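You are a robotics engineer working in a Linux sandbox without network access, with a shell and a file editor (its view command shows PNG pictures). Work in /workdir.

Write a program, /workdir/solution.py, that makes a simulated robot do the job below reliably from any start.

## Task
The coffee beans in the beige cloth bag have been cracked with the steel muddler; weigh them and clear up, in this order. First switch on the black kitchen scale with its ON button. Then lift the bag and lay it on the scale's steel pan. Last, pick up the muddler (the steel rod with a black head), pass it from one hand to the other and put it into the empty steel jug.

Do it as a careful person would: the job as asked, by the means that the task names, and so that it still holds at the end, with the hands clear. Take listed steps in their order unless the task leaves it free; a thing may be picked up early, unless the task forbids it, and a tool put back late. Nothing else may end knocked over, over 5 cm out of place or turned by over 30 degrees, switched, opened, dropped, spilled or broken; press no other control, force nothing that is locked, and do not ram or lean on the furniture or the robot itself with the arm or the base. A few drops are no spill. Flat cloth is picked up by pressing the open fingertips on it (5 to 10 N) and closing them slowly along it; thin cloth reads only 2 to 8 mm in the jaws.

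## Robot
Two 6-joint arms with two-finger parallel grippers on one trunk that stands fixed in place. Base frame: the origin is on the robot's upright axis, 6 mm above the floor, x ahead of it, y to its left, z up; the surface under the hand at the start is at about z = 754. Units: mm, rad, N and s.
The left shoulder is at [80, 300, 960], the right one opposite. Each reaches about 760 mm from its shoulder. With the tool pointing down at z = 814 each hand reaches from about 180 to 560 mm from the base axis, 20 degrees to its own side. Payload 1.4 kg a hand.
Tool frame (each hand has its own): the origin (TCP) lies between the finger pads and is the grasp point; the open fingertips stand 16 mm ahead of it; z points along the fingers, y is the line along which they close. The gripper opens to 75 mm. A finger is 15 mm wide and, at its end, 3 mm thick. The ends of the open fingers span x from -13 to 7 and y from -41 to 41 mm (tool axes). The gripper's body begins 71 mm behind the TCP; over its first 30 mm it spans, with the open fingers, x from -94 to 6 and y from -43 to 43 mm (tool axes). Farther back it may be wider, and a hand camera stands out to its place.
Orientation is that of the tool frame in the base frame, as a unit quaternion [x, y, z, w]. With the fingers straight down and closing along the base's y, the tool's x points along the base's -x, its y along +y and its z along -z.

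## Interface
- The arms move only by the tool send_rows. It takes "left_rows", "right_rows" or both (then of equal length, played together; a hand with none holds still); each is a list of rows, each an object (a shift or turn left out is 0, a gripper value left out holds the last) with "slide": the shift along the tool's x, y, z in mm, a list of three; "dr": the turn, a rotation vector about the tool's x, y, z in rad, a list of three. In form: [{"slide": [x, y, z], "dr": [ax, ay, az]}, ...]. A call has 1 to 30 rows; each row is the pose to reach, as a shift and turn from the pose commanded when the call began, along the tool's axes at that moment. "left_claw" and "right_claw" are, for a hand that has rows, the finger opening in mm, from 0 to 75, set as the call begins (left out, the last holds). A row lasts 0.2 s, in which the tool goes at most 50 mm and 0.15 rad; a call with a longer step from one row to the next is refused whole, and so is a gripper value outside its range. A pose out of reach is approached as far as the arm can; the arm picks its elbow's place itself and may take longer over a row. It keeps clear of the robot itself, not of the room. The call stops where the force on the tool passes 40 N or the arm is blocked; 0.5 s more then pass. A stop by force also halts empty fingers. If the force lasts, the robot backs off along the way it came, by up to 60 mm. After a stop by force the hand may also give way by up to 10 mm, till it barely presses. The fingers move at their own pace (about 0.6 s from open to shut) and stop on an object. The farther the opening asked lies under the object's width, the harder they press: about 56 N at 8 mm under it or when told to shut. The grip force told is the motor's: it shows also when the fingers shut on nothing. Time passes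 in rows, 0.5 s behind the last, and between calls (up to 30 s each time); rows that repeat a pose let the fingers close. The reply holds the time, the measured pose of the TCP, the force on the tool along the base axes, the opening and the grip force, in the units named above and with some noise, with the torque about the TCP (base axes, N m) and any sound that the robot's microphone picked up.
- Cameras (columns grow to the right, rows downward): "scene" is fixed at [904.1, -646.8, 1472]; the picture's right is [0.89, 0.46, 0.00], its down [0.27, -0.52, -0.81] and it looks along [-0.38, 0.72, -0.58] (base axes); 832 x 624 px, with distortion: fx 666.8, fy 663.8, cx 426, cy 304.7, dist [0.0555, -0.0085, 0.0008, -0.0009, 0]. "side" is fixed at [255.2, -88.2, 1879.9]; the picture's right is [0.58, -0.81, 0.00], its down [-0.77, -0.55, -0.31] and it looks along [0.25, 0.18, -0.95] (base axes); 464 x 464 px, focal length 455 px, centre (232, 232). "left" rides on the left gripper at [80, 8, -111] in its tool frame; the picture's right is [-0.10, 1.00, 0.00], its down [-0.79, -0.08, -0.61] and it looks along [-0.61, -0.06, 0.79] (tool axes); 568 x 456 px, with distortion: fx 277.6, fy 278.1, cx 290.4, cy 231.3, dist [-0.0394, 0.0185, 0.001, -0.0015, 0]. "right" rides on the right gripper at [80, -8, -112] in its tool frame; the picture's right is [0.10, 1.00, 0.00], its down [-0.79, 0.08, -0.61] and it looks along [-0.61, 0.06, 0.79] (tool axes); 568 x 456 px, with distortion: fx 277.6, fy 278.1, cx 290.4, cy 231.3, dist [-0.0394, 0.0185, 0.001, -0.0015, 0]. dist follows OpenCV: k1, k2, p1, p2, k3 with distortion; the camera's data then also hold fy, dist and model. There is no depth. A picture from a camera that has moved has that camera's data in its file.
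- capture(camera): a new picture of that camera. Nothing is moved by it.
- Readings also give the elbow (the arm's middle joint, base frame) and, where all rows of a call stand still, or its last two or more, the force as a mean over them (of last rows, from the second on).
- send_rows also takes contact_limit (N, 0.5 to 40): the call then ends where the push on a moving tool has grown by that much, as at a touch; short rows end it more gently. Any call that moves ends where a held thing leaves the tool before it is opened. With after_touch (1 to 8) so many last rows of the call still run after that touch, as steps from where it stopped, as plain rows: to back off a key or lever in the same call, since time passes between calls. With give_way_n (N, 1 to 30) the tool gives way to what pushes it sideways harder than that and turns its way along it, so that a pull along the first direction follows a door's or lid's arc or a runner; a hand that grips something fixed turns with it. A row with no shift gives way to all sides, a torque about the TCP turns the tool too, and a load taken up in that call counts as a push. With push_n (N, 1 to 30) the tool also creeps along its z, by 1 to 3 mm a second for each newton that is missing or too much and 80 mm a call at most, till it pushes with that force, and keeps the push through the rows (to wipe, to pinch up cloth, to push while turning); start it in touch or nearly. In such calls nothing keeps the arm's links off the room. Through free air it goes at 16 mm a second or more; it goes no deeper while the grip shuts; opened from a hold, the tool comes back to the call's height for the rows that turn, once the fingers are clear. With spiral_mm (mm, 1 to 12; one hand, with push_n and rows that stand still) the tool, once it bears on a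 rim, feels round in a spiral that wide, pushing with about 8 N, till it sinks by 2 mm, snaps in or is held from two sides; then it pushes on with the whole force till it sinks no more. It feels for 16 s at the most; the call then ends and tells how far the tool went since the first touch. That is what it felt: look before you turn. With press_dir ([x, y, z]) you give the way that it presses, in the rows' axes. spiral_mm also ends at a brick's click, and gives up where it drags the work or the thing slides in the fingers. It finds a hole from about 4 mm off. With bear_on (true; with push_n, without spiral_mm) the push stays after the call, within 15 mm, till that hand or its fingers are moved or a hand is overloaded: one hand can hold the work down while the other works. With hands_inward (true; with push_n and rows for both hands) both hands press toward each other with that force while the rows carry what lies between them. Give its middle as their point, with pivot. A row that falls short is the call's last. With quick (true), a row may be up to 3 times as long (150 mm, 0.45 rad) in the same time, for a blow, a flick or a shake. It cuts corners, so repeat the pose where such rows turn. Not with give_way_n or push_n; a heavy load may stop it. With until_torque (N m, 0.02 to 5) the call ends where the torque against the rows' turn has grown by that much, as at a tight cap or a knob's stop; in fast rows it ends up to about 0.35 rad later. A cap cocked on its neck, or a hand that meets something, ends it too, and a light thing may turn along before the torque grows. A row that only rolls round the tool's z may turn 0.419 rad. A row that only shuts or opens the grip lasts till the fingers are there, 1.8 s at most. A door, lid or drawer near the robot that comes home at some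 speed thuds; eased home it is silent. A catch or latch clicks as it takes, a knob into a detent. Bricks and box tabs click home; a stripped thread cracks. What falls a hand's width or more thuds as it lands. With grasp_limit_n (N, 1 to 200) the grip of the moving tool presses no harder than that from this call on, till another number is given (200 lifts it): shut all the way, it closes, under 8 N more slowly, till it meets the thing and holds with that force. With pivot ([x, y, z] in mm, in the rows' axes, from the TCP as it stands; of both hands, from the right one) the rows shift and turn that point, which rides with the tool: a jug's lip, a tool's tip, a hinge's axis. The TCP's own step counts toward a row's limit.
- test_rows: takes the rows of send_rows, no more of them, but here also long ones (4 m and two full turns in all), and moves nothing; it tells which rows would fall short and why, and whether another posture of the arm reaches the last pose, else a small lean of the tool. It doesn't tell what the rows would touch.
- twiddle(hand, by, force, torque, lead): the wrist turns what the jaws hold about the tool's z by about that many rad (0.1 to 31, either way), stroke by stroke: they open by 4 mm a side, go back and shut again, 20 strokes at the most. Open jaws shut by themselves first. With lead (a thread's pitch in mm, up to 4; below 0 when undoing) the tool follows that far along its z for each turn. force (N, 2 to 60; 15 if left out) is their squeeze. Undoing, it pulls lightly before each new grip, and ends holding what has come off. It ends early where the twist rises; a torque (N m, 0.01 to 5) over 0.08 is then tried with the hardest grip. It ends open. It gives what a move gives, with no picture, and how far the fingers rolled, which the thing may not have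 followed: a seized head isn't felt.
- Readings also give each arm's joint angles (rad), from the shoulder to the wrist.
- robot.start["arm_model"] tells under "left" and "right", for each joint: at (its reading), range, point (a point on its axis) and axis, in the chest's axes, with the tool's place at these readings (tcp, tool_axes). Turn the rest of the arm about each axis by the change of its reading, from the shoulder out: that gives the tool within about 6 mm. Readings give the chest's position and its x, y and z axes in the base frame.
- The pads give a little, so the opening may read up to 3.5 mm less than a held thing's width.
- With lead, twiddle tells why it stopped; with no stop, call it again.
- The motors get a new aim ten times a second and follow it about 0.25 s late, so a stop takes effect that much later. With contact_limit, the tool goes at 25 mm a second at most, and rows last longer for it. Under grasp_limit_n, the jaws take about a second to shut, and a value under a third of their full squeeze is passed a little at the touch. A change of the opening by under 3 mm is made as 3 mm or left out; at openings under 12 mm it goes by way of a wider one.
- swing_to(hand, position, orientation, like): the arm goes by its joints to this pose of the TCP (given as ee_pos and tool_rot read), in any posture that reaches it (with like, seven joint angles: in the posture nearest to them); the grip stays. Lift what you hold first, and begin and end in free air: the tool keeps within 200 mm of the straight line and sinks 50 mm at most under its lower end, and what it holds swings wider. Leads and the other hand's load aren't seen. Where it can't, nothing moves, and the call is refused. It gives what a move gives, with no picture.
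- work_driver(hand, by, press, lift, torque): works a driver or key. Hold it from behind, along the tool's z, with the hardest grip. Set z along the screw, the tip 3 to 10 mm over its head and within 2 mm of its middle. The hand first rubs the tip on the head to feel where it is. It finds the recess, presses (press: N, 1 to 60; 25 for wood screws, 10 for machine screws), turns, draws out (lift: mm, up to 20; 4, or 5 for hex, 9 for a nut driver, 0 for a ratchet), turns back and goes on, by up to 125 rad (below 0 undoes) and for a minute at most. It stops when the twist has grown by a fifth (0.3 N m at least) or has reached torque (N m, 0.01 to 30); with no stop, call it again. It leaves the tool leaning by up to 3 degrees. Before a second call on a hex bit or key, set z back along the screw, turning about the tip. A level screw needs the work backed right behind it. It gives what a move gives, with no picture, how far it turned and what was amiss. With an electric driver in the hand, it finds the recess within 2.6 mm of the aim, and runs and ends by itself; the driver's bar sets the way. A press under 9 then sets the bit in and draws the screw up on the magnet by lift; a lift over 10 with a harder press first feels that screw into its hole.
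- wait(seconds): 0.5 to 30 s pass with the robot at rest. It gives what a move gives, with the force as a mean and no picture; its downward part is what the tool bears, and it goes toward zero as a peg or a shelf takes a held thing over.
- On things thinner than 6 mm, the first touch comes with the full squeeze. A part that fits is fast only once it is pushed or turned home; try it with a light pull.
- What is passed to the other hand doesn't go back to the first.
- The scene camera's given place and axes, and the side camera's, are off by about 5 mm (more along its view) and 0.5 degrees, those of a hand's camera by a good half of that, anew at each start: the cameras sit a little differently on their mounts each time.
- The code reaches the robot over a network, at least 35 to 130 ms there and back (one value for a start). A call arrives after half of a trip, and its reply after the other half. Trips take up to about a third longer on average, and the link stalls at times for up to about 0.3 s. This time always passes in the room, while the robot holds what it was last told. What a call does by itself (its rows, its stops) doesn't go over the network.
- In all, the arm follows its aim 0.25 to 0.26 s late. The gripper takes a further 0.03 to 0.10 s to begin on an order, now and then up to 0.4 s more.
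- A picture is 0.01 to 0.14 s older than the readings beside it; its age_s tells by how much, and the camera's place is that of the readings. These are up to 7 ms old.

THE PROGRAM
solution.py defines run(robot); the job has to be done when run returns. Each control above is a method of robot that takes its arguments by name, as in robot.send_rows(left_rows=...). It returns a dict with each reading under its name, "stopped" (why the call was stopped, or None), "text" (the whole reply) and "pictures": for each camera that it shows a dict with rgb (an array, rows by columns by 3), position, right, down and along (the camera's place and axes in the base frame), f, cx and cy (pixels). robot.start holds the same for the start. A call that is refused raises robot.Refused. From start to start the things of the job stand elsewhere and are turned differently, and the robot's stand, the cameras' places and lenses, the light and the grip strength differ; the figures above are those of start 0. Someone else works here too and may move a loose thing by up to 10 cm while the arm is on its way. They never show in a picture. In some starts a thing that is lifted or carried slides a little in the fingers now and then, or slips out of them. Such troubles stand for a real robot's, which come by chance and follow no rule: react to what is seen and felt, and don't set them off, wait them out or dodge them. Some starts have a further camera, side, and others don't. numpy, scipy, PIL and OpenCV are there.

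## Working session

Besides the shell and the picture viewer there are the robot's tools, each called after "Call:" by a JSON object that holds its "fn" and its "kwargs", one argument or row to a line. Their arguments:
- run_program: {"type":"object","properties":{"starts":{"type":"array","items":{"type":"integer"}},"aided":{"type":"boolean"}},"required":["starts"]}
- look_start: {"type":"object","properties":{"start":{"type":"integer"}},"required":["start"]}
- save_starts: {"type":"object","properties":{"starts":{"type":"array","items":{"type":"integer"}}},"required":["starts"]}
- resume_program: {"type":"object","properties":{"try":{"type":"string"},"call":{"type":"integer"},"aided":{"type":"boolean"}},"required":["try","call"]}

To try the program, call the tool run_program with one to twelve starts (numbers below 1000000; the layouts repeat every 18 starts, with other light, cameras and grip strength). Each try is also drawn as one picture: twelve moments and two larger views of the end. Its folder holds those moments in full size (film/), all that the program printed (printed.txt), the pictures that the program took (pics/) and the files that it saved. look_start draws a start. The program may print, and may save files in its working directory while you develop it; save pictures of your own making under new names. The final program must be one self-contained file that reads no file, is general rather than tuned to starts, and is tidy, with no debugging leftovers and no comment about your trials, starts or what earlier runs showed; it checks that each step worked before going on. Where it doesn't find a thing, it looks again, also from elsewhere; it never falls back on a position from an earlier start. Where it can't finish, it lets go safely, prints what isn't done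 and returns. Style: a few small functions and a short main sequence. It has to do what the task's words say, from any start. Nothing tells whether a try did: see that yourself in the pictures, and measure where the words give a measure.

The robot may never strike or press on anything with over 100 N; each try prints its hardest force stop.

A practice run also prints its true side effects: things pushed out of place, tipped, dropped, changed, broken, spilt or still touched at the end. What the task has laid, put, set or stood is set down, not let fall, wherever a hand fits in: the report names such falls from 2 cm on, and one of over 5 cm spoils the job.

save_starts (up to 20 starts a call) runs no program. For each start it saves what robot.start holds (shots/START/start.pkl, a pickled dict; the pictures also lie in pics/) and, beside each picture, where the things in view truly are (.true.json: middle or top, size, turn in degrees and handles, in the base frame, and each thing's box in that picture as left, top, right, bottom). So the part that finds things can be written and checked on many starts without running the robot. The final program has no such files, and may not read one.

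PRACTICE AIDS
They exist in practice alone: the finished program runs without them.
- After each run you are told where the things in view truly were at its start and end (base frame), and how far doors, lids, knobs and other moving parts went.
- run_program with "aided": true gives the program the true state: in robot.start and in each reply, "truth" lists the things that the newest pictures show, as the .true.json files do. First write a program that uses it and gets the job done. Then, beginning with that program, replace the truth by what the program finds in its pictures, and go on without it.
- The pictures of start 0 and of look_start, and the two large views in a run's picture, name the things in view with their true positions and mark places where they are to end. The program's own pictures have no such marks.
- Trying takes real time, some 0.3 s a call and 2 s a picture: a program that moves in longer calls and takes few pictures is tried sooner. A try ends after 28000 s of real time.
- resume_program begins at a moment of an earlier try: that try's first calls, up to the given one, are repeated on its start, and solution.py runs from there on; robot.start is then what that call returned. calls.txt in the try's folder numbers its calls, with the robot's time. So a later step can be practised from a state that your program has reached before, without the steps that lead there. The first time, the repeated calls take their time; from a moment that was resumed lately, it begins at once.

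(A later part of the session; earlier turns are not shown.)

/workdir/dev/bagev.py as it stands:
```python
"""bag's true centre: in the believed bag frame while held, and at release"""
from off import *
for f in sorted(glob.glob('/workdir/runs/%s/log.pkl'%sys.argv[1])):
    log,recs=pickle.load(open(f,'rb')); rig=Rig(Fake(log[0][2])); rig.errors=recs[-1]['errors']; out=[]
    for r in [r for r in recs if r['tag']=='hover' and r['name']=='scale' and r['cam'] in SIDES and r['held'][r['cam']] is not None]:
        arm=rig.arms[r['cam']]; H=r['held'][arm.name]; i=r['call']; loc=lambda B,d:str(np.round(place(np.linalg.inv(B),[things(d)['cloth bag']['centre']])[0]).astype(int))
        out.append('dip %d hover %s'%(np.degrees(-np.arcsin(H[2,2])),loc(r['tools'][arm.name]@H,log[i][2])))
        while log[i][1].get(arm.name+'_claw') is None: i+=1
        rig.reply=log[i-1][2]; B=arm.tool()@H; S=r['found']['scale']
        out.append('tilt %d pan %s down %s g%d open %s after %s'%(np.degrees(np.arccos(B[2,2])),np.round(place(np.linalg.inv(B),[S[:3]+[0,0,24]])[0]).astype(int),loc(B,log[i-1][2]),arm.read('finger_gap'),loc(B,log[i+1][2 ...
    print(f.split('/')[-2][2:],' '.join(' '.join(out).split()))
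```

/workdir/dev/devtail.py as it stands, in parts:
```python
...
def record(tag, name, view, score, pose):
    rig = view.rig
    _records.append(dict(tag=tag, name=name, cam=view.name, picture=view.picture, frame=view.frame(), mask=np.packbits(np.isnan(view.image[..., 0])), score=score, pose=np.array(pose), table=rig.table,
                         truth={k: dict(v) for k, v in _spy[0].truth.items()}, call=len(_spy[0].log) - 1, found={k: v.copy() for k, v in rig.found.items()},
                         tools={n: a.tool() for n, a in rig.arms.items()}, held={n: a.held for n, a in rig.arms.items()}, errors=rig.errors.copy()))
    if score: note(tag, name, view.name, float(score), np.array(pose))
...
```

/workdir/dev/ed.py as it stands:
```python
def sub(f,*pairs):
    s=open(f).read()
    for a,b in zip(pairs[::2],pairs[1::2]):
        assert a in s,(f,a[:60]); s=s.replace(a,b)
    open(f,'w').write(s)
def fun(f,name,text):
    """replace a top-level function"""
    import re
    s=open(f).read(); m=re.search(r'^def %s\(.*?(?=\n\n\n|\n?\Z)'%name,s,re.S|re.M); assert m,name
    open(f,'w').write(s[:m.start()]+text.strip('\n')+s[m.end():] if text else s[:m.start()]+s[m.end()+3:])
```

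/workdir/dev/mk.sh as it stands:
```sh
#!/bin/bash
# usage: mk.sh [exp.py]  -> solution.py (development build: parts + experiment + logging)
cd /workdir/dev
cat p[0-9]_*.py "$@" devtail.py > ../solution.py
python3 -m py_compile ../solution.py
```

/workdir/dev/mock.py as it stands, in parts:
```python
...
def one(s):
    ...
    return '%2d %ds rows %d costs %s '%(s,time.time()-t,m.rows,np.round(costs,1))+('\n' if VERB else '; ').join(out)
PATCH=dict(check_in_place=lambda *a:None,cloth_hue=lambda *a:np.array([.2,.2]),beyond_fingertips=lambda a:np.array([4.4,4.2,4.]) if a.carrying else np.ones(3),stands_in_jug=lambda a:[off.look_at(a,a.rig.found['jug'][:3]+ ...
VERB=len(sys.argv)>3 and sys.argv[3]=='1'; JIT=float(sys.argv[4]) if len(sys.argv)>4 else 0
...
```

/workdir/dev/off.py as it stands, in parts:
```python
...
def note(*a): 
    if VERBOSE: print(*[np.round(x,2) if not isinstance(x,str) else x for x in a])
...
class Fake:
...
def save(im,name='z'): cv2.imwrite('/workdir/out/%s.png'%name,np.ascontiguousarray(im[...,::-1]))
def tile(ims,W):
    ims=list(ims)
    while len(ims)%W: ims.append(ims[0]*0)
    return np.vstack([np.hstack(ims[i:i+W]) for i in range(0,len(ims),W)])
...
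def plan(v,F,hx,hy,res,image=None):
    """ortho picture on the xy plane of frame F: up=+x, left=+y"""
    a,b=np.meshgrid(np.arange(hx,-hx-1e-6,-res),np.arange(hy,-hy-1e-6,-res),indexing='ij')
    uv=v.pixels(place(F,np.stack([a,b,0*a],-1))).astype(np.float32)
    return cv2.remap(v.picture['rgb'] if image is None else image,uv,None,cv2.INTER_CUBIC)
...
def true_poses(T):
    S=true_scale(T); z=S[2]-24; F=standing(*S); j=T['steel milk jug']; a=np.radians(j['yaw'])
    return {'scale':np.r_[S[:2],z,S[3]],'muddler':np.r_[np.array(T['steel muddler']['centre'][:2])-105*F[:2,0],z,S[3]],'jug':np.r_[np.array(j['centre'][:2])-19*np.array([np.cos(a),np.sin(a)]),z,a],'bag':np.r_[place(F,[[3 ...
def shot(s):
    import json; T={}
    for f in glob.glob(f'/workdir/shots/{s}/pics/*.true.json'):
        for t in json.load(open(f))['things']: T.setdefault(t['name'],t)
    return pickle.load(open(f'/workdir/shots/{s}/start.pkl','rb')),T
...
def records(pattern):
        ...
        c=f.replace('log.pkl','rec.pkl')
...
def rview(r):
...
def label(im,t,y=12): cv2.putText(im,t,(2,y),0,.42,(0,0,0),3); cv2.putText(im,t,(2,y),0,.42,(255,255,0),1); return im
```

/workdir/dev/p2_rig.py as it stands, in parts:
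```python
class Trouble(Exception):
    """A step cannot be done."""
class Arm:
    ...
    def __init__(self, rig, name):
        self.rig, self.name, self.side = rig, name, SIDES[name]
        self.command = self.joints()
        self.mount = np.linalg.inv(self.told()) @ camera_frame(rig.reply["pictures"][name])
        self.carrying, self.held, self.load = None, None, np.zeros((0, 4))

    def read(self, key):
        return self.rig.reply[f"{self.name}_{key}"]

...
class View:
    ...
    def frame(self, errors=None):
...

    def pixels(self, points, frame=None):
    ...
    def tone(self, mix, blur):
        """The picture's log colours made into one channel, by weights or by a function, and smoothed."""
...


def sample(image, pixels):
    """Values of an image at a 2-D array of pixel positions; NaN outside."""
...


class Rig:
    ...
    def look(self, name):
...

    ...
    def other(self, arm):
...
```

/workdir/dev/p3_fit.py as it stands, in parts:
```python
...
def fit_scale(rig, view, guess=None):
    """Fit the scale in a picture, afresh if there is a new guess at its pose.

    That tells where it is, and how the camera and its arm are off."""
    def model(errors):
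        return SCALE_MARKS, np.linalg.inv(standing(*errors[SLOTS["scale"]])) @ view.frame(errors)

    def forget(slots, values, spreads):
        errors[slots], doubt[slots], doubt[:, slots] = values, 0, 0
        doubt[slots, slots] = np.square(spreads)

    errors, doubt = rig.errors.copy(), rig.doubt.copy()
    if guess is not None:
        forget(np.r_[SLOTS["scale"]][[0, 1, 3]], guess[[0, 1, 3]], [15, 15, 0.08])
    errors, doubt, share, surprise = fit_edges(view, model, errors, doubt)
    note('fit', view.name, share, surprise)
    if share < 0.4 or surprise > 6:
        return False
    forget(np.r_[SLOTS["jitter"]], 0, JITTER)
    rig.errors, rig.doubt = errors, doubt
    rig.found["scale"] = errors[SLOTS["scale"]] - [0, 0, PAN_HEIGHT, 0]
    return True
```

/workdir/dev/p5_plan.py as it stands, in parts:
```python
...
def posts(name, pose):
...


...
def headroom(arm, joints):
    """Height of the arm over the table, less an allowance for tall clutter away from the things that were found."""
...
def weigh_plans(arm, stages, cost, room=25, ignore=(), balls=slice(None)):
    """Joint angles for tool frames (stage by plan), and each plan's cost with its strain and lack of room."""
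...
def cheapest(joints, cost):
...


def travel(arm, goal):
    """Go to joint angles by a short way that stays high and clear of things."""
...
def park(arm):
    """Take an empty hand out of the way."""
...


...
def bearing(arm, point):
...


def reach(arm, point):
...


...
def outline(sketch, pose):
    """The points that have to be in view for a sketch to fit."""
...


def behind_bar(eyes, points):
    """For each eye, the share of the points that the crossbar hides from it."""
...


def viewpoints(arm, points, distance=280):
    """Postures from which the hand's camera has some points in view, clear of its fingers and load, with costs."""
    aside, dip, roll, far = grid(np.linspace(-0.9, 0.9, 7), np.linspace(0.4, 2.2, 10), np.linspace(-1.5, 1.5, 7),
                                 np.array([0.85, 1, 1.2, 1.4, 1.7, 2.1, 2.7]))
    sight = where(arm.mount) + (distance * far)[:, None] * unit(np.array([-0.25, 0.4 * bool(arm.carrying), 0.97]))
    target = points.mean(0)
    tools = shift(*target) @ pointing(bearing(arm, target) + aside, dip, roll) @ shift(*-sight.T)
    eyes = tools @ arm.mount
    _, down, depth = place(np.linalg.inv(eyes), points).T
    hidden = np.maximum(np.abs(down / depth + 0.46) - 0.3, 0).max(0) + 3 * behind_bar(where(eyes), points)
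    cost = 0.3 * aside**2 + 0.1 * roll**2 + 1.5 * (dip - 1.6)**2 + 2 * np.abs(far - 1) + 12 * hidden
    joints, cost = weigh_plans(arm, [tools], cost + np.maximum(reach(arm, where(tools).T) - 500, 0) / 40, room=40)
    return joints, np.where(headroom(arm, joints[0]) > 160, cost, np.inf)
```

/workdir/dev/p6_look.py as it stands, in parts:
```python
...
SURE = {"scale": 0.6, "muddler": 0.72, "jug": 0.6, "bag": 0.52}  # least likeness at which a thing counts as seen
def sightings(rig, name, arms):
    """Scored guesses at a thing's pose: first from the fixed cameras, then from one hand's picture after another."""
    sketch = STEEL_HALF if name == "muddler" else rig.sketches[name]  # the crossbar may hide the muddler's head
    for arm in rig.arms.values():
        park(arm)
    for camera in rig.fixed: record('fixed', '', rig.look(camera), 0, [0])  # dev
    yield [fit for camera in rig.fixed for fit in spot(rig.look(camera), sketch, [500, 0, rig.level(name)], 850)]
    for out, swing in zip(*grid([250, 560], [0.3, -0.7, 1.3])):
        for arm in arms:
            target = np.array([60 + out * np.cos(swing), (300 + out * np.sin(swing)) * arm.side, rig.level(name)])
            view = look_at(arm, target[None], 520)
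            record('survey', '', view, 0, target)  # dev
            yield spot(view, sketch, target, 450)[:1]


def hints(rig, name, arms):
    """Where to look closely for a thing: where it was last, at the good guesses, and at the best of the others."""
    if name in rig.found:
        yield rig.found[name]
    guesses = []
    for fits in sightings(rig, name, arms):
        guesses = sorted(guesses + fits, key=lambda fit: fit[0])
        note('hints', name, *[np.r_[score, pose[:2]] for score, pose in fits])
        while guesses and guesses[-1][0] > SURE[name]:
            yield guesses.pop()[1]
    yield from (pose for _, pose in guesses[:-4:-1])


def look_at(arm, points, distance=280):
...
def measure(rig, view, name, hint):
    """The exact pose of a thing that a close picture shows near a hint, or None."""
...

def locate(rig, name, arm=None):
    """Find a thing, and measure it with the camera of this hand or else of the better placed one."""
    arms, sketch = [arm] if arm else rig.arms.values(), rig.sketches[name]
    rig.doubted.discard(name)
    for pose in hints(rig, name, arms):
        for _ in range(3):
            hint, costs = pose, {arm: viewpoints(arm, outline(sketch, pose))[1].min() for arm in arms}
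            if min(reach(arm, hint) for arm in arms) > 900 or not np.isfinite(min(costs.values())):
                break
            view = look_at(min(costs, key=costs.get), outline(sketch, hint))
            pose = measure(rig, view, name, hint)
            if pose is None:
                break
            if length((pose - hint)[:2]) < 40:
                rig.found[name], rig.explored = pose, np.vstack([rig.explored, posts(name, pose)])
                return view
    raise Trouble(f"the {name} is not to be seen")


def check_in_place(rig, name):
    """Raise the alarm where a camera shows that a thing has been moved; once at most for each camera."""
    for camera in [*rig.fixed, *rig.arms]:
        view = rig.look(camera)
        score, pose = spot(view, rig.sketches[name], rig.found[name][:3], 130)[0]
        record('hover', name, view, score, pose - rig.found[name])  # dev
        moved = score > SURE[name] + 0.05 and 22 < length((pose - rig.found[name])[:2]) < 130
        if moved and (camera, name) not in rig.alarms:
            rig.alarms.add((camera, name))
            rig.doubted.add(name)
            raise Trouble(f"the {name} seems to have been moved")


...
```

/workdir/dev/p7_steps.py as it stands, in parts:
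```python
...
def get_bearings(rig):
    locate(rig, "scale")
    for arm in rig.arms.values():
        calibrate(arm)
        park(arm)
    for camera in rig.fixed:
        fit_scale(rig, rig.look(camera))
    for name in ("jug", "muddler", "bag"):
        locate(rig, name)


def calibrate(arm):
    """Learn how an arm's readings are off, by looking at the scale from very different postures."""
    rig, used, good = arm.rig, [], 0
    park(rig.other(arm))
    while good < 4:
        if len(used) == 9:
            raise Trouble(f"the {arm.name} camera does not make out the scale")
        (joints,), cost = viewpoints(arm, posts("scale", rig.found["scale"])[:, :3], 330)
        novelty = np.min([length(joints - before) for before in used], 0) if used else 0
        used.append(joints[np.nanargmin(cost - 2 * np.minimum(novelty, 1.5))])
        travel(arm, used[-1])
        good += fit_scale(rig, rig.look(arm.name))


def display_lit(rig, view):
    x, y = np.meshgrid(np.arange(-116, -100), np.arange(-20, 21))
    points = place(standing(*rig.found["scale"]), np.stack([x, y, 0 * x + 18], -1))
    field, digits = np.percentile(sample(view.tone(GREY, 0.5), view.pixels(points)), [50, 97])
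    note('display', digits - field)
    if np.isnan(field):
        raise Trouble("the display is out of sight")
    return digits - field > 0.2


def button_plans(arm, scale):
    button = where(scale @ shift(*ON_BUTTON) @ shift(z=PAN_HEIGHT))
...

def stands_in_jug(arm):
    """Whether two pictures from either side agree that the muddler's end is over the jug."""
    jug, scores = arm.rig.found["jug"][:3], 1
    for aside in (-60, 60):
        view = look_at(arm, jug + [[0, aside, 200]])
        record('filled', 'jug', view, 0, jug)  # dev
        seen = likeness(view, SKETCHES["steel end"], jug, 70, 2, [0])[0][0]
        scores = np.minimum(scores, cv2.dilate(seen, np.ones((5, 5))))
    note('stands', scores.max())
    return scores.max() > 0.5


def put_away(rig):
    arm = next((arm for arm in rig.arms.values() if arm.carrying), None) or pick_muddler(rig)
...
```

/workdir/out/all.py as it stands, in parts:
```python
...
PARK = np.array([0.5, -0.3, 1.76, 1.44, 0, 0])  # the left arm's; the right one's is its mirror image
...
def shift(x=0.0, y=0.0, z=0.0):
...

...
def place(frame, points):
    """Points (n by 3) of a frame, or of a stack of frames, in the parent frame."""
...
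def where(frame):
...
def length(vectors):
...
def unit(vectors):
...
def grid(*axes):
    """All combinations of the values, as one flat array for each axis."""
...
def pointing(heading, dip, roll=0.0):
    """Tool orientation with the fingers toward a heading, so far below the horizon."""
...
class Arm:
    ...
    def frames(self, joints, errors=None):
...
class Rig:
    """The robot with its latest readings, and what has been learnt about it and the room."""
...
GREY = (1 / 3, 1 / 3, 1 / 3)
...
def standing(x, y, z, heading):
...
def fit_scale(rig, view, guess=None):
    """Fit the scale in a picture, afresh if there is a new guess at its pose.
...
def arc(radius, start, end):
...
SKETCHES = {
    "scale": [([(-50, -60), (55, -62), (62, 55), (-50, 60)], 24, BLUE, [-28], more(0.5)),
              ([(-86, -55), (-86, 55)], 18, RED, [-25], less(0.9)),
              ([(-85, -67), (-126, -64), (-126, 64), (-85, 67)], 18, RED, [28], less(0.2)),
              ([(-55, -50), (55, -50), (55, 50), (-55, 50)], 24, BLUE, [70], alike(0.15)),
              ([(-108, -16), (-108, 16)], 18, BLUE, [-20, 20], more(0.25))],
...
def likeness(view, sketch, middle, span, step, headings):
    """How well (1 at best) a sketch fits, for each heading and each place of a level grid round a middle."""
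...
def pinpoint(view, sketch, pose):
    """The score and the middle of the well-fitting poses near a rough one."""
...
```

View /workdir/out/z.png

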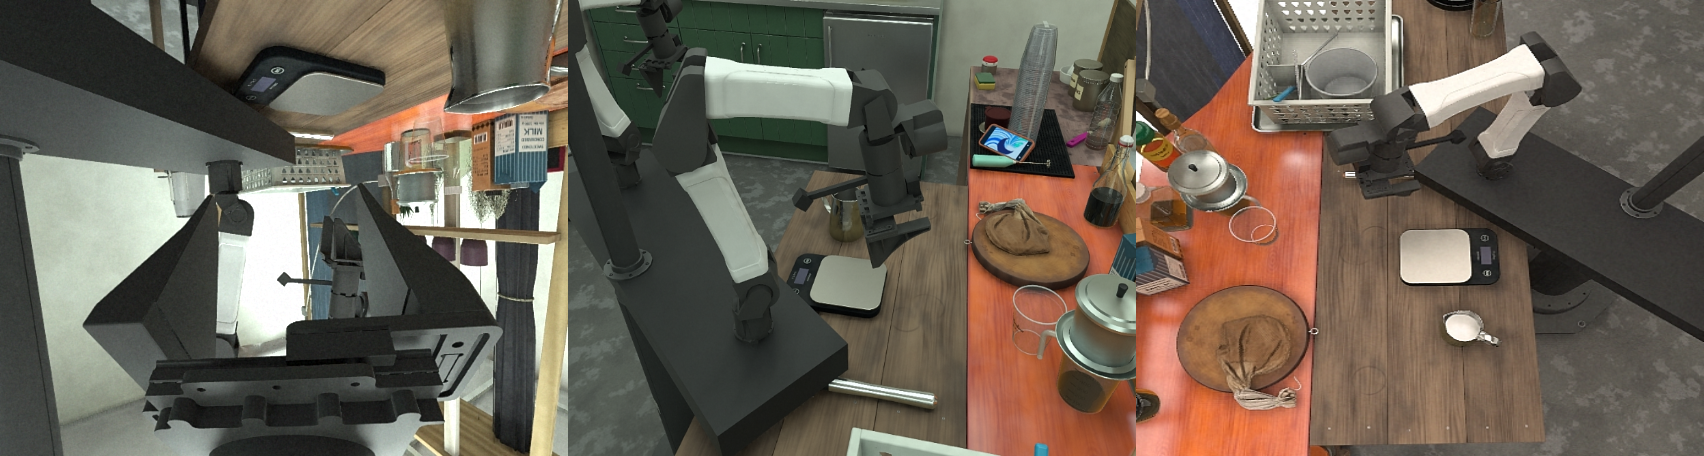

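```bash
cd /workdir/dev; export OMP_NUM_THREADS=1; cat > /tmp/e.py <<'EOF'
from ed import *
fun('p5_plan.py','viewpoints','''
def viewpoints(arm, points, distance=280):
    """Postures from which the hand's camera has some points in view, clear of its fingers and load, with costs."""
    aside, dip, roll, far, off_centre = grid(np.linspace(-0.9, 0.9, 5), np.linspace(0.6, 2, 8), np.linspace(-1.5, 1.5, 7),
                                             [0.7, 0.85, 1, 1.2, 1.4, 1.7, 2.1, 2.7], [-0.4, 0, 0.4])
    sight = where(arm.mount) + (distance * far)[:, None] * unit(where(shift(-0.25, off_centre, 0.97)))
    target = points.mean(0)
    tools = shift(*target) @ pointing(bearing(arm, target) + aside, dip, roll) @ shift(*-sight.T)
    eyes = tools @ arm.mount
    right, down, depth = place(np.linalg.inv(eyes), points).T
    outside = np.maximum(np.abs(down / depth + 0.46) - 0.3, np.abs(right / depth) - 0.9).clip(0).max(0)
    steepness = unit(where(eyes) - target)[:, Z]
    cost = (0.3 * aside**2 + 0.1 * roll**2 + 3 * (1 / steepness.clip(0.01) - 1) + 2 * np.abs(far - 1)
            + 12 * outside + 20 * behind_bar(where(eyes), points) + (reach(arm, where(tools).T) - 500).clip(0) / 40
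            + np.where(off_centre, 0.3, 10 * bool(arm.carrying)))
    joints, cost = weigh_plans(arm, [tools], cost, room=40)
    return joints, np.where(headroom(arm, joints[0]) > 160, cost, np.inf)
''')
fun('p6_look.py','hints','''
def hints(rig, name, arms):
    """Where to look closely for a thing: where it was last, then at the best few guesses from each picture."""
    if name in rig.found:
        yield rig.found[name]
    for fits in sightings(rig, name, arms):
        note('hints', name, *[np.r_[score, pose[:2]] for score, pose in fits])
        tried = []
        for score, pose in sorted(fits, key=lambda fit: -fit[0]):
            if score > SURE[name] - 0.1 and len(tried) < 3 and all(length(pose[:2] - old) > 70 for old in tried):
                tried.append(pose[:2])
                yield pose
''')
sub('p6_look.py','[250, 560]','[280, 560]','target[None], 520','target[None], 460')
EOF
PYTHONPATH=. python3 /tmp/e.py; cat > g9.py <<'EOF'
from off import *
import off
for s in (0,2,6,8,9,11,16):
  d,T=shot(s); rig=Rig(Fake(d)); P=true_poses(T); o=[]
  for a in rig.arms.values(): a.command=PARK*[a.side,1,1,1,1,1]
  if s==0:
    for out,swing in zip(*grid([280,560],[.3,-.7,1.3])):
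        arm=rig.arms['left']; t=np.array([60 + out * np.cos(swing), (300 + out * np.sin(swing)) * arm.side, rig.table])
        t0=time.time(); j,c=viewpoints(arm,t[None],460); E=arm.frames(j[0,c.argmin()])[-1]@arm.mount; print(out,swing,np.isfinite(c).sum(),'%.1f'%np.nanmin(c),t,where(E),'%.1fs'%(time.time()-t0))
  for n in ('scale','jug','muddler','bag'):
    pts=outline(SKETCHES[n],P[n]); r=[]
    for arm in rig.arms.values():
        j,c=viewpoints(arm,pts); E=arm.frames(j[0,c.argmin()])[-1]@arm.mount; v=where(E)-pts.mean(0)
        if c.min()<9: r.append('%s c%.1f el%d d%d h%d%%'%(arm.name[0],c.min(),np.degrees(np.arcsin(unit(v)[2])),length(v),100*behind_bar(where(E)[None],pts)[0]))
    o.append(n+': '+', '.join(r)); rig.found[n]=P[n]; rig.explored=np.vstack([rig.explored,posts(n,P[n])])
  print(s,' | '.join(o))
EOF
python3 g9.py
```

```text
280 0.3 512 0.9 [327.49 382.75 758.  ] [ 174.11  335.3  1114.55] 0.1s
280 -0.7 504 0.9 [274.16 119.62 758.  ] [ 151.36  223.05 1114.55] 0.1s
280 1.3 499 1.0 [134.9 569.8 758. ] [  91.95  415.1  1114.55] 0.1s
560 0.3 320 0.9 [594.99 465.49 758.  ] [ 356.98  492.99 1150.7 ] 0.1s
560 -0.7 355 0.9 [488.31 -60.76 758.  ] [ 382.85  154.37 1150.7 ] 0.1s
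560 1.3 315 1.0 [209.8  839.59 758.  ] [  58.06  654.17 1150.71] 0.1s
0 scale: l c1.8 el59 d392 h0%, r c1.6 el55 d392 h0% | jug: l c0.7 el63 d280 h0%, r c2.4 el44 d336 h0% | muddler: l c3.4 el44 d476 h0%, r c1.6 el63 d392 h0% | bag: l c3.2 el43 d476 h0%, r c6.0 el33 d588 h0%
2 scale: l c4.1 el38 d335 h0%, r c5.4 el57 d336 h17% | jug: l c1.0 el53 d280 h0%, r c0.7 el63 d280 h0% | muddler: r c0.9 el68 d336 h0% | bag: l c5.9 el33 d588 h0%, r c2.5 el53 d476 h0%
6 scale: l c2.1 el50 d392 h0%, r c2.3 el55 d336 h0% | jug: l c0.8 el63 d280 h0%, r c0.7 el63 d280 h0% | muddler: l c7.2 el43 d588 h15%, r c0.4 el76 d280 h0% | bag: l c6.4 el32 d756 h0%, r c2.6 el53 d476 h0%
8 scale: l c3.5 el55 d335 h8%, r c2.9 el44 d392 h0% | jug: l c0.7 el66 d280 h0%, r c5.5 el32 d588 h0% | muddler: l c1.1 el58 d336 h0%, r c3.4 el43 d476 h0% | bag: l c2.1 el47 d392 h0%
9 scale: l c2.2 el44 d392 h0%, r c2.2 el64 d336 h0% | jug: l c1.2 el53 d280 h0%, r c0.7 el63 d280 h0% | muddler: l c6.6 el43 d588 h8%, r c1.0 el72 d336 h0% | bag: l c6.4 el32 d756 h0%, r c2.6 el53 d476 h0%
11 scale: l c1.7 el58 d392 h0%, r c1.7 el57 d336 h0% | jug: l c1.4 el63 d336 h0%, r c1.4 el53 d336 h0% | muddler: l c4.8 el36 d588 h1%, r c1.0 el72 d336 h0% | bag: l c5.4 el33 d588 h0%, r c2.7 el47 d476 h0%
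16 scale: l c2.3 el44 d392 h0%, r c2.5 el61 d336 h4% | jug: l c2.5 el53 d392 h0%, r c1.5 el53 d336 h0% | muddler: l c6.4 el31 d588 h3%, r c0.5 el76 d280 h0% | bag: l c6.4 el32 d756 h0%, r c2.6 el53 d476 h0%
```

```bash
cd /workdir/dev; export OMP_NUM_THREADS=1; cat > /tmp/e.py <<'EOF'
from ed import *
sub('p5_plan.py','20 * behind_bar','12 * behind_bar','''    joints, cost = weigh_plans(arm, [tools], cost, room=40)
''','''    joints, cost = weigh_plans(arm, [tools], cost, room=40)
    if arm.stale:
        cost += (3 - 2 * length(joints - np.array(arm.stale)[:, None]).min(0)).clip(0)
''')
sub('p2_rig.py','''None, None, np.zeros((0, 4))

    def read''','''None, None, np.zeros((0, 4))
        self.stale = []  # postures from which another look would tell nothing new

    def read''')
fun('p6_look.py','look_at','''
def best_eye(arms, points):
    """The arm whose camera gets the best view of some points; None if none gets a fair one."""
    costs = {arm: viewpoints(arm, points)[1].min() for arm in arms}
    return min(costs, key=costs.get) if min(costs.values()) < 12 else None


def look_at(arm, points, distance=280):
    park(arm.rig.other(arm))
    travel(arm, cheapest(*viewpoints(arm, points, distance))[0])
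    return arm.rig.look(arm.name)
''')
fun('p6_look.py','locate','''
def locate(rig, name, arm=None):
    """Find a thing, and measure it with the camera of this hand or else of the better placed one."""
    arms = [arm] if arm else rig.arms.values()
    for pose in hints(rig, name, arms):
        for _ in range(3):
            hint, points = pose, outline(rig.sketches[name], pose)
            arm = best_eye(arms, points)
            if not arm or reach(arm, hint) > 950:
                break
            view = look_at(arm, points)
            pose = measure(rig, view, name, hint)
            if pose is None:
                arm.stale.append(arm.command)
                break
            if length((pose - hint)[:2]) < 40:
                rig.found[name], rig.explored = pose, np.vstack([rig.explored, posts(name, pose)])
                rig.doubted.discard(name)
                arm.stale.clear()
                return view
    raise Trouble(f"the {name} is not to be seen")
''')
sub('p6_look.py','''    if name in rig.found:
        yield rig.found[name]
''','''    if name in rig.found:
        yield from [rig.found[name]] * 2
''','where it was last, then','twice where it was last, then',
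'''        moved = score > SURE[name] + 0.05 and 22 < length((pose - rig.found[name])[:2]) < 130
        if moved and (camera, name) not in rig.alarms:
''','''        clearly = score > max(SURE[name], pinpoint(view, rig.sketches[name], rig.found[name])[0] + 0.05) + 0.05
        if clearly and 20 < length((pose - rig.found[name])[:2]) < 130 and (camera, name) not in rig.alarms:
''')
fun('p7_steps.py','calibrate','''
def calibrate(arm):
    """Learn how an arm's readings are off, by looking at the scale from four very different postures."""
    good, points = 0, posts("scale", arm.rig.found["scale"])[:, :3]
    for _ in range(9):
        good += fit_scale(arm.rig, look_at(arm, points, 330))
        arm.stale.append(arm.command)
        if good == 4:
            arm.stale.clear()
            return
    raise Trouble(f"the {arm.name} camera does not make out the scale")
''')
fun('p7_steps.py','display_lit','''
def display_lit(rig, view):
    points = place(standing(*rig.found["scale"]), np.stack(grid(range(-116, -100), range(-20, 21), [18]), -1))
    if behind_bar(where(view.frame())[None], points - [5, 0, 0]) > 0.1:
        view = look_at(best_eye(rig.arms.values(), points - [20, 0, 0]) or view.arm, points - [20, 0, 0])
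    field, digits = np.percentile(sample(view.tone(GREY, 0.5), view.pixels([points])), [50, 97])
    note('display', digits - field); record('display', 'scale', view, 0, [0])
    if np.isnan(field):
        raise Trouble("the display is out of sight")
    return digits - field > 0.2
''')
EOF
PYTHONPATH=. python3 /tmp/e.py; grep -h display ../runs/02[01]*/notes.txt | awk '{print $3}' | sort -n | tr '\n' ' '; echo; grep -h stands ../runs/02[01]*/notes.txt | awk '{print $3}' | sort -n | tr '\n' ' '; echo; grep -h "fit " ../runs/021_start{48,49,50,51,53,62,63,65,38}/notes.txt | awk '{print $3,$4}' | sort -k2 -n | head -30 | tr '\n' ';'; echo; python3 bagev.py '021*' | cut -c1-110; python3 mock.py 0 18 | cut -c1-200
```

```text
0.01 0.01 0.01 0.01 0.01 0.02 0.02 0.02 0.02 0.02 0.02 0.02 0.02 0.02 0.03 0.03 0.03 0.03 0.07 0.09 0.43 0.53 0.6 0.6 0.61 0.61 0.64 0.65 0.65 0.66 0.67 0.71 0.72 0.72 0.73 0.74 0.78 0.81 0.83 0.84 
0.5400000214576721 0.59 0.75 0.75 0.7599999904632568 0.8700000047683716 0.9399999976158142 0.949999988079071 0.9599999785423279 0.9700000286102295 1.0 1.0 1.0 1.0 1.0 1.0 1.0 1.0 
right 0.17;right 0.19;right 0.24;right 0.27;left 0.31;left 0.39;right 0.8;right 0.81;side 0.81;left 0.82;right 0.83;side 0.85;right 0.86;left 0.88;right 0.88;right 0.89;right 0.89;right 0.9;scene 0.9;scene 0.9;side 0.9;left 0.91;side 0.91;left 0.92;right 0.92;left 0.93;left 0.93;left 0.93;left 0.93;right 0.93;
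1_start38 dip 54 hover [ 1 34 12] tilt 15 pan [ 3 29 1] down [ 1 33 18] g5 open [ 3 30 15] after [ 3 30 16] di
1_start48 dip 34 hover [-2 29 17] tilt 0 pan [ 1 23 -2] down [-3 29 19] g5 open [ 3 30 13] after [ 5 30 14] di
1_start49 dip 32 hover [-5 31 14] tilt 1 pan [ 1 23 -3] down [-6 34 19] g2 open [ 2 27 13] after [ 2 27 14] di
1_start50 dip 33 hover [-8 27 14] tilt 1 pan [-6 26 -8] down [-9 26 18] g0 open [-2 32 9] after [-1 33 11] dip
1_start51 dip 24 hover [-4 36 5] tilt 2 pan [-5 29 -7] down [-5 34 11] g2 open [-11 45 6] after [-12 46 7] dip
1_start52 
1_start53 dip 26 hover [-14 29 17] tilt 1 pan [ -5 27 -10] down [-15 28 20] g6 open [-11 21 13] after [-11 23 
1_start56 
1_start60 
1_start62 dip 53 hover [-5 28 18] tilt 0 pan [-2 24 -9] down [-3 27 20] g5 open [ 1 21 14] after [ 2 16 14] di
1_start63 dip 44 hover [-2 33 12] tilt 3 pan [ 2 27 -2] down [-1 34 15] g0 open [ 3 33 12] after [ 4 34 12] di
1_start65 dip 42 hover [-4 38 4] tilt 1 pan [-5 23 -6] down [-6 38 11] g7 open [-7 49 10] after [-8 49 10] dip
 0 12s rows 928 costs [1.8 0.7 0.7 1.3 1.6 0.7 0.7 1.3 1.6 0.7 1.5 3.2 1.8 0.1 1.8 3.2 2.3 0.  1.5 1.1 0.7 1.1 0.1 0.  0.2 1.  0.9] meet 0.3 -1.6 1.7 62.9 [510. -70. 884.] 0.8; !! Done.
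 1 13s rows 977 costs [1.7 1.  1.  1.5 1.5 0.4 0.7 0.8 1.4 0.6 1.2 2.9 1.7 0.1 1.7 2.9 1.6 0.  1.8 1.1 0.6 1.1 0.  0.  0.2 0.9 0.9] meet 0.3 -1.6 1.7 56.1 [ 510. -140.  881.] 0.7; !! Done.
 2 12s rows 988 costs [4.  1.  1.  1.5 2.1 0.5 0.8 0.9 1.6 0.7 0.9 2.5 4.  0.8 4.  1.8 0.2 4.2 4.9 0.9 1.  0.9 0.6 0.5 0.  2.1 1.1] meet 0.8 -1.6 2.6 17.5 [ 300. -140.  883.] 0.9; !! Done.
 3 12s rows 972 costs [1.6 0.6 0.6 1.  1.1 0.5 0.6 1.2 1.2 0.7 1.  2.6 1.7 0.1 1.7 2.4 0.7 0.3 1.6 1.  0.7 1.  0.  0.  0.2 1.  1. ] meet 0.3 -1.6 1.5 56.8 [510. -70. 891.] 0.8; !! Done.
 4 13s rows 956 costs [1.6 0.7 0.7 1.3 1.6 0.6 0.6 1.1 1.1 0.7 1.  3.3 1.9 0.1 1.9 3.3 2.6 0.  1.5 1.  0.7 1.  0.  0.  0.3 1.  1. ] meet 0.3 -1.6 1.5 56.9 [510. -70. 892.] 0.8; !! Done.
 5 12s rows 1008 costs [1.6 0.7 0.7 1.  1.6 0.5 0.5 1.2 1.2 0.7 1.  3.1 1.8 0.1 1.8 3.1 1.9 0.5 1.6 1.  0.7 1.  0.  0.  0.2 1.  0.9] meet 0.3 -1.6 1.6 56.9 [ 510. -140.  886.] 0.8; !! Done.
 6 11s rows 890 costs [2.3 0.7 1.  1.4 1.4 0.5 0.9 1.  1.4 0.7 1.2 2.6 2.3 0.1 2.3 2.5 0.6 0.6 2.4 1.2 0.8 1.2 3.9 2.4 0.1 1.4 1. ] meet 0.5 -1.6 4.5 6.1 [ 300. -140.  895.] 0.8; !! Done.
 7 12s rows 926 costs [1.6 0.7 0.7 1.3 1.6 0.6 0.6 1.  1.  0.6 1.5 3.3 1.9 0.1 1.9 3.3 2.8 0.  1.3 1.  0.6 1.  0.  0.  0.2 0.9 1. ] meet 0.3 -1.6 1.5 56.8 [510. -70. 884.] 0.8; !! Done.
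 8 11s rows 834 costs [2.8 0.6 0.9 1.  1.4 1.9 2.1 2.7 3.1 0.7 1.1 2.1 2.8 1.4 2.8 1.7 0.2 0.2 2.4 1.1 0.7 3.4 2.2 0.3 0.4 1.2 1. ] meet 0.3 -1.6 3.7 108.0 [370. 140. 895.] 0.6; !! Done.
 9 12s rows 854 costs [2.  1.  1.3 1.5 2.2 0.5 0.9 1.  1.7 0.7 1.  2.6 2.  0.1 2.  2.5 0.6 0.7 1.6 1.  1.2 1.  0.7 0.6 0.  2.1 1.1] meet 0.8 -1.6 3.0 15.4 [ 300. -140.  937.] 0.9; !! Done.
10 12s rows 933 costs [1.9 0.5 0.6 1.  1.4 0.7 0.7 1.3 1.5 0.7 1.5 3.  1.9 0.1 1.9 3.  1.3 0.2 1.5 1.1 0.7 1.1 0.  0.  0.3 1.  1. ] meet 0.3 -1.6 1.4 56.9 [510.   0. 890.] 0.8; !! Done.
11 11s rows 954 costs [1.7 0.7 1.  1.2 1.5 0.5 0.8 0.9 1.3 1.4 1.  2.7 1.7 0.1 1.7 2.7 0.9 0.1 1.5 1.  0.8 1.  1.5 1.  0.1 1.1 1. ] meet 0.5 -1.6 3.2 8.8 [ 440. -140.  884.] 0.9; !! Done.
12 12s rows 903 costs [1.7 0.5 0.6 1.  1.4 0.7 0.7 1.3 1.5 0.7 1.5 3.1 1.7 0.  1.7 3.1 1.6 0.  1.3 1.  0.7 1.  0.  0.  0.2 0.9 0.9] meet 0.3 -1.6 1.4 56.9 [510.  70. 880.] 0.8; !! Done.
13 11s rows 942 costs [2.  0.6 0.7 1.1 1.7 0.7 0.7 1.4 1.6 0.7 1.7 3.1 2.  0.1 2.  3.1 1.6 0.  1.5 1.1 0.7 1.1 0.1 0.1 0.  1.  1. ] meet 0.5 -1.6 1.6 62.6 [510.   0. 900.] 0.8; !! Done.
14 12s rows 907 costs [1.8 0.6 0.6 1.1 1.1 0.7 0.7 1.4 1.4 0.7 1.6 3.1 1.8 0.  1.8 3.1 1.4 0.  1.4 1.1 0.7 1.1 0.1 0.  0.3 1.  1. ] meet 0.3 -1.6 1.5 62.8 [510.   0. 890.] 0.8; !! Done.
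15 11s rows 879 costs [1.3 0.9 1.  1.4 1.4 0.5 0.7 0.7 1.4 1.4 0.9 3.5 1.3 0.  1.3 3.5 2.5 0.1 1.4 0.9 1.  0.9 0.2 0.4 0.2 1.6 1.1] meet 0.5 -1.6 2.1 32.9 [ 510. -140.  888.] 0.8; !! Done.
16 11s rows 953 costs [2.2 1.4 1.5 2.2 2.8 0.5 0.9 1.  1.4 1.5 0.9 2.6 2.2 0.1 2.2 2.5 0.8 0.2 1.7 0.9 2.5 0.9 0.1 0.4 0.  2.8 2.1] meet 1.0 -1.6 2.6 43.7 [ 370. -140.  896.] 0.9; !! Done.
17 11s rows 951 costs [1.8 0.7 0.7 1.3 1.6 0.7 0.7 1.4 1.4 0.7 1.8 3.2 1.8 0.1 1.8 3.2 2.3 0.  1.5 1.5 0.7 1.5 0.1 0.  0.  1.  1. ] meet 0.5 -1.6 1.7 69.0 [510.   0. 897.] 0.7; !! Done.
```

```bash
cd /workdir/dev; export OMP_NUM_THREADS=1; sed -i 's/if share < 0.4 or/if share < 0.5 or/' p3_fit.py; cat > g9.py <<'EOF'
from off import *
R=[r for r in records('02[01]*') if r['tag']=='filled']; ims=[]
for a,b in zip(R[::2],R[1::2]):
    jug=a['pose']; sc=1; s1=[]
    for r in(a,b):
        seen=likeness(rview(r),SKETCHES['steel end'],jug,70,2,[0])[0][0]; sc=np.minimum(sc,cv2.dilate(seen,np.ones((5,5)))); s1.append(seen.max())
    for r,s in zip((a,b),s1): ims.append(label(plan(rview(r),shift(*jug)@shift(z=202),75,75,.75),'%s %d %d'%(r['run'][9:],100*s,100*sc.max())))
save(tile(ims,8))
EOF
python3 g9.py
```

```text
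(no output)
```

View /workdir/out/z.png

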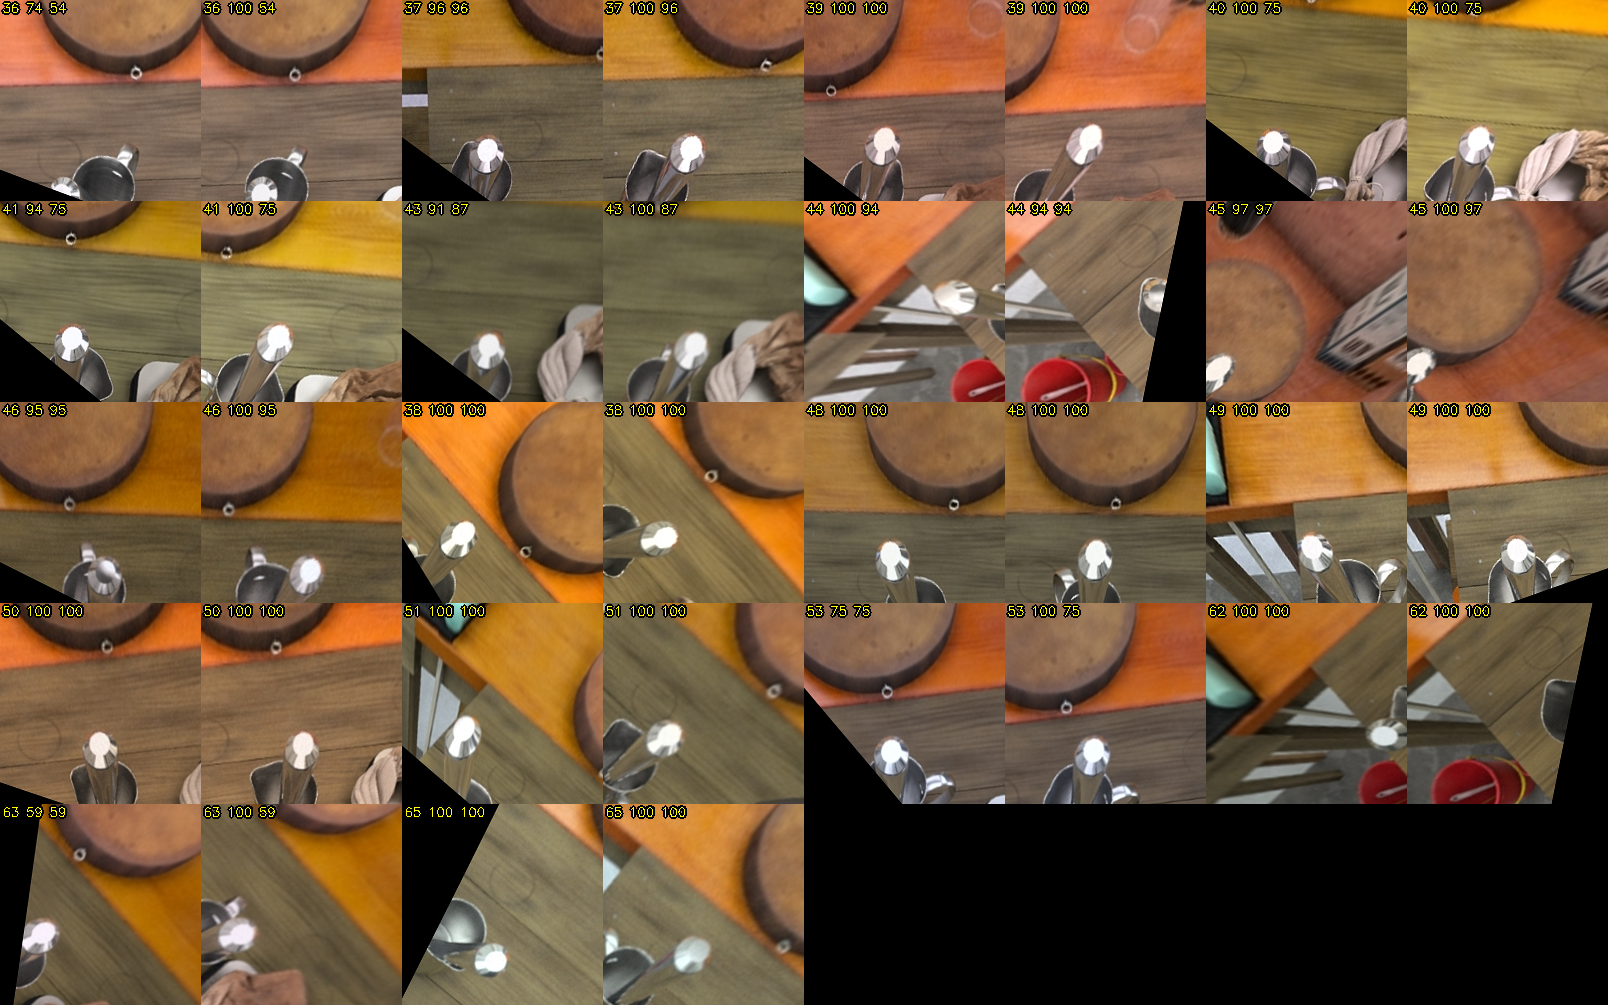

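```bash
cd /workdir/dev; export OMP_NUM_THREADS=1; cat > /tmp/e.py <<'EOF'
from ed import *
fun('p7_steps.py','stands_in_jug','''
def stands_in_jug(arm):
    """Whether two pictures from different sides agree that the muddler's end is over the jug."""
    jug, scores = arm.rig.found["jug"][:3], 1
    for _ in range(2):
        view = look_at(arm, jug + [(x, y, 200) for x, y in arc(75, 0, 360)])
        arm.stale.append(arm.command)
        record('filled', 'jug', view, 0, jug)  # dev
        seen = likeness(view, SKETCHES["steel end"], jug, 70, 2, [0])[0][0]
        scores = np.minimum(scores, cv2.dilate(seen, np.ones((5, 5))))
    note('stands', scores.max())
    return scores.max() > 0.5
''')
sub('mock.py','a.rig.found[\'jug\'][:3]+[[0,y,200]]','a.rig.found[\'jug\'][:3]+[(x,y,200) for x,y in arc(75,0,360)]')
sub('p7_steps.py',"; record('display', 'scale', view, 0, [0])","; record('display', 'scale', view, 0, [0])  # dev")
EOF
PYTHONPATH=. python3 /tmp/e.py;  python3 mock.py 0 18 | sed 's/\] meet.*;//' | awk '{print $1,$(NF-3),$(NF-2),$NF}' | tr '\n' ';'; ./mk.sh
```

```text
0 1.3 1.3 Done.;1 1.3 1.3 Done.;2 1.5 1.5 Done.;3 1.3 1.3 Done.;4 1.4 1.4 Done.;5 1.3 1.3 Done.;6 1.5 1.5 Done.;7 1.3 1.3 Done.;8 1.5 1.5 Done.;9 1.7 1.7 Done.;10 1.4 1.4 Done.;11 1.4 1.4 Done.;12 1.2 1.2 Done.;13 1.4 1.4 Done.;14 1.3 1.3 Done.;15 1.5 1.5 Done.;16 2.5 2.5 Done.;17 1.5 1.5 Done.;
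```

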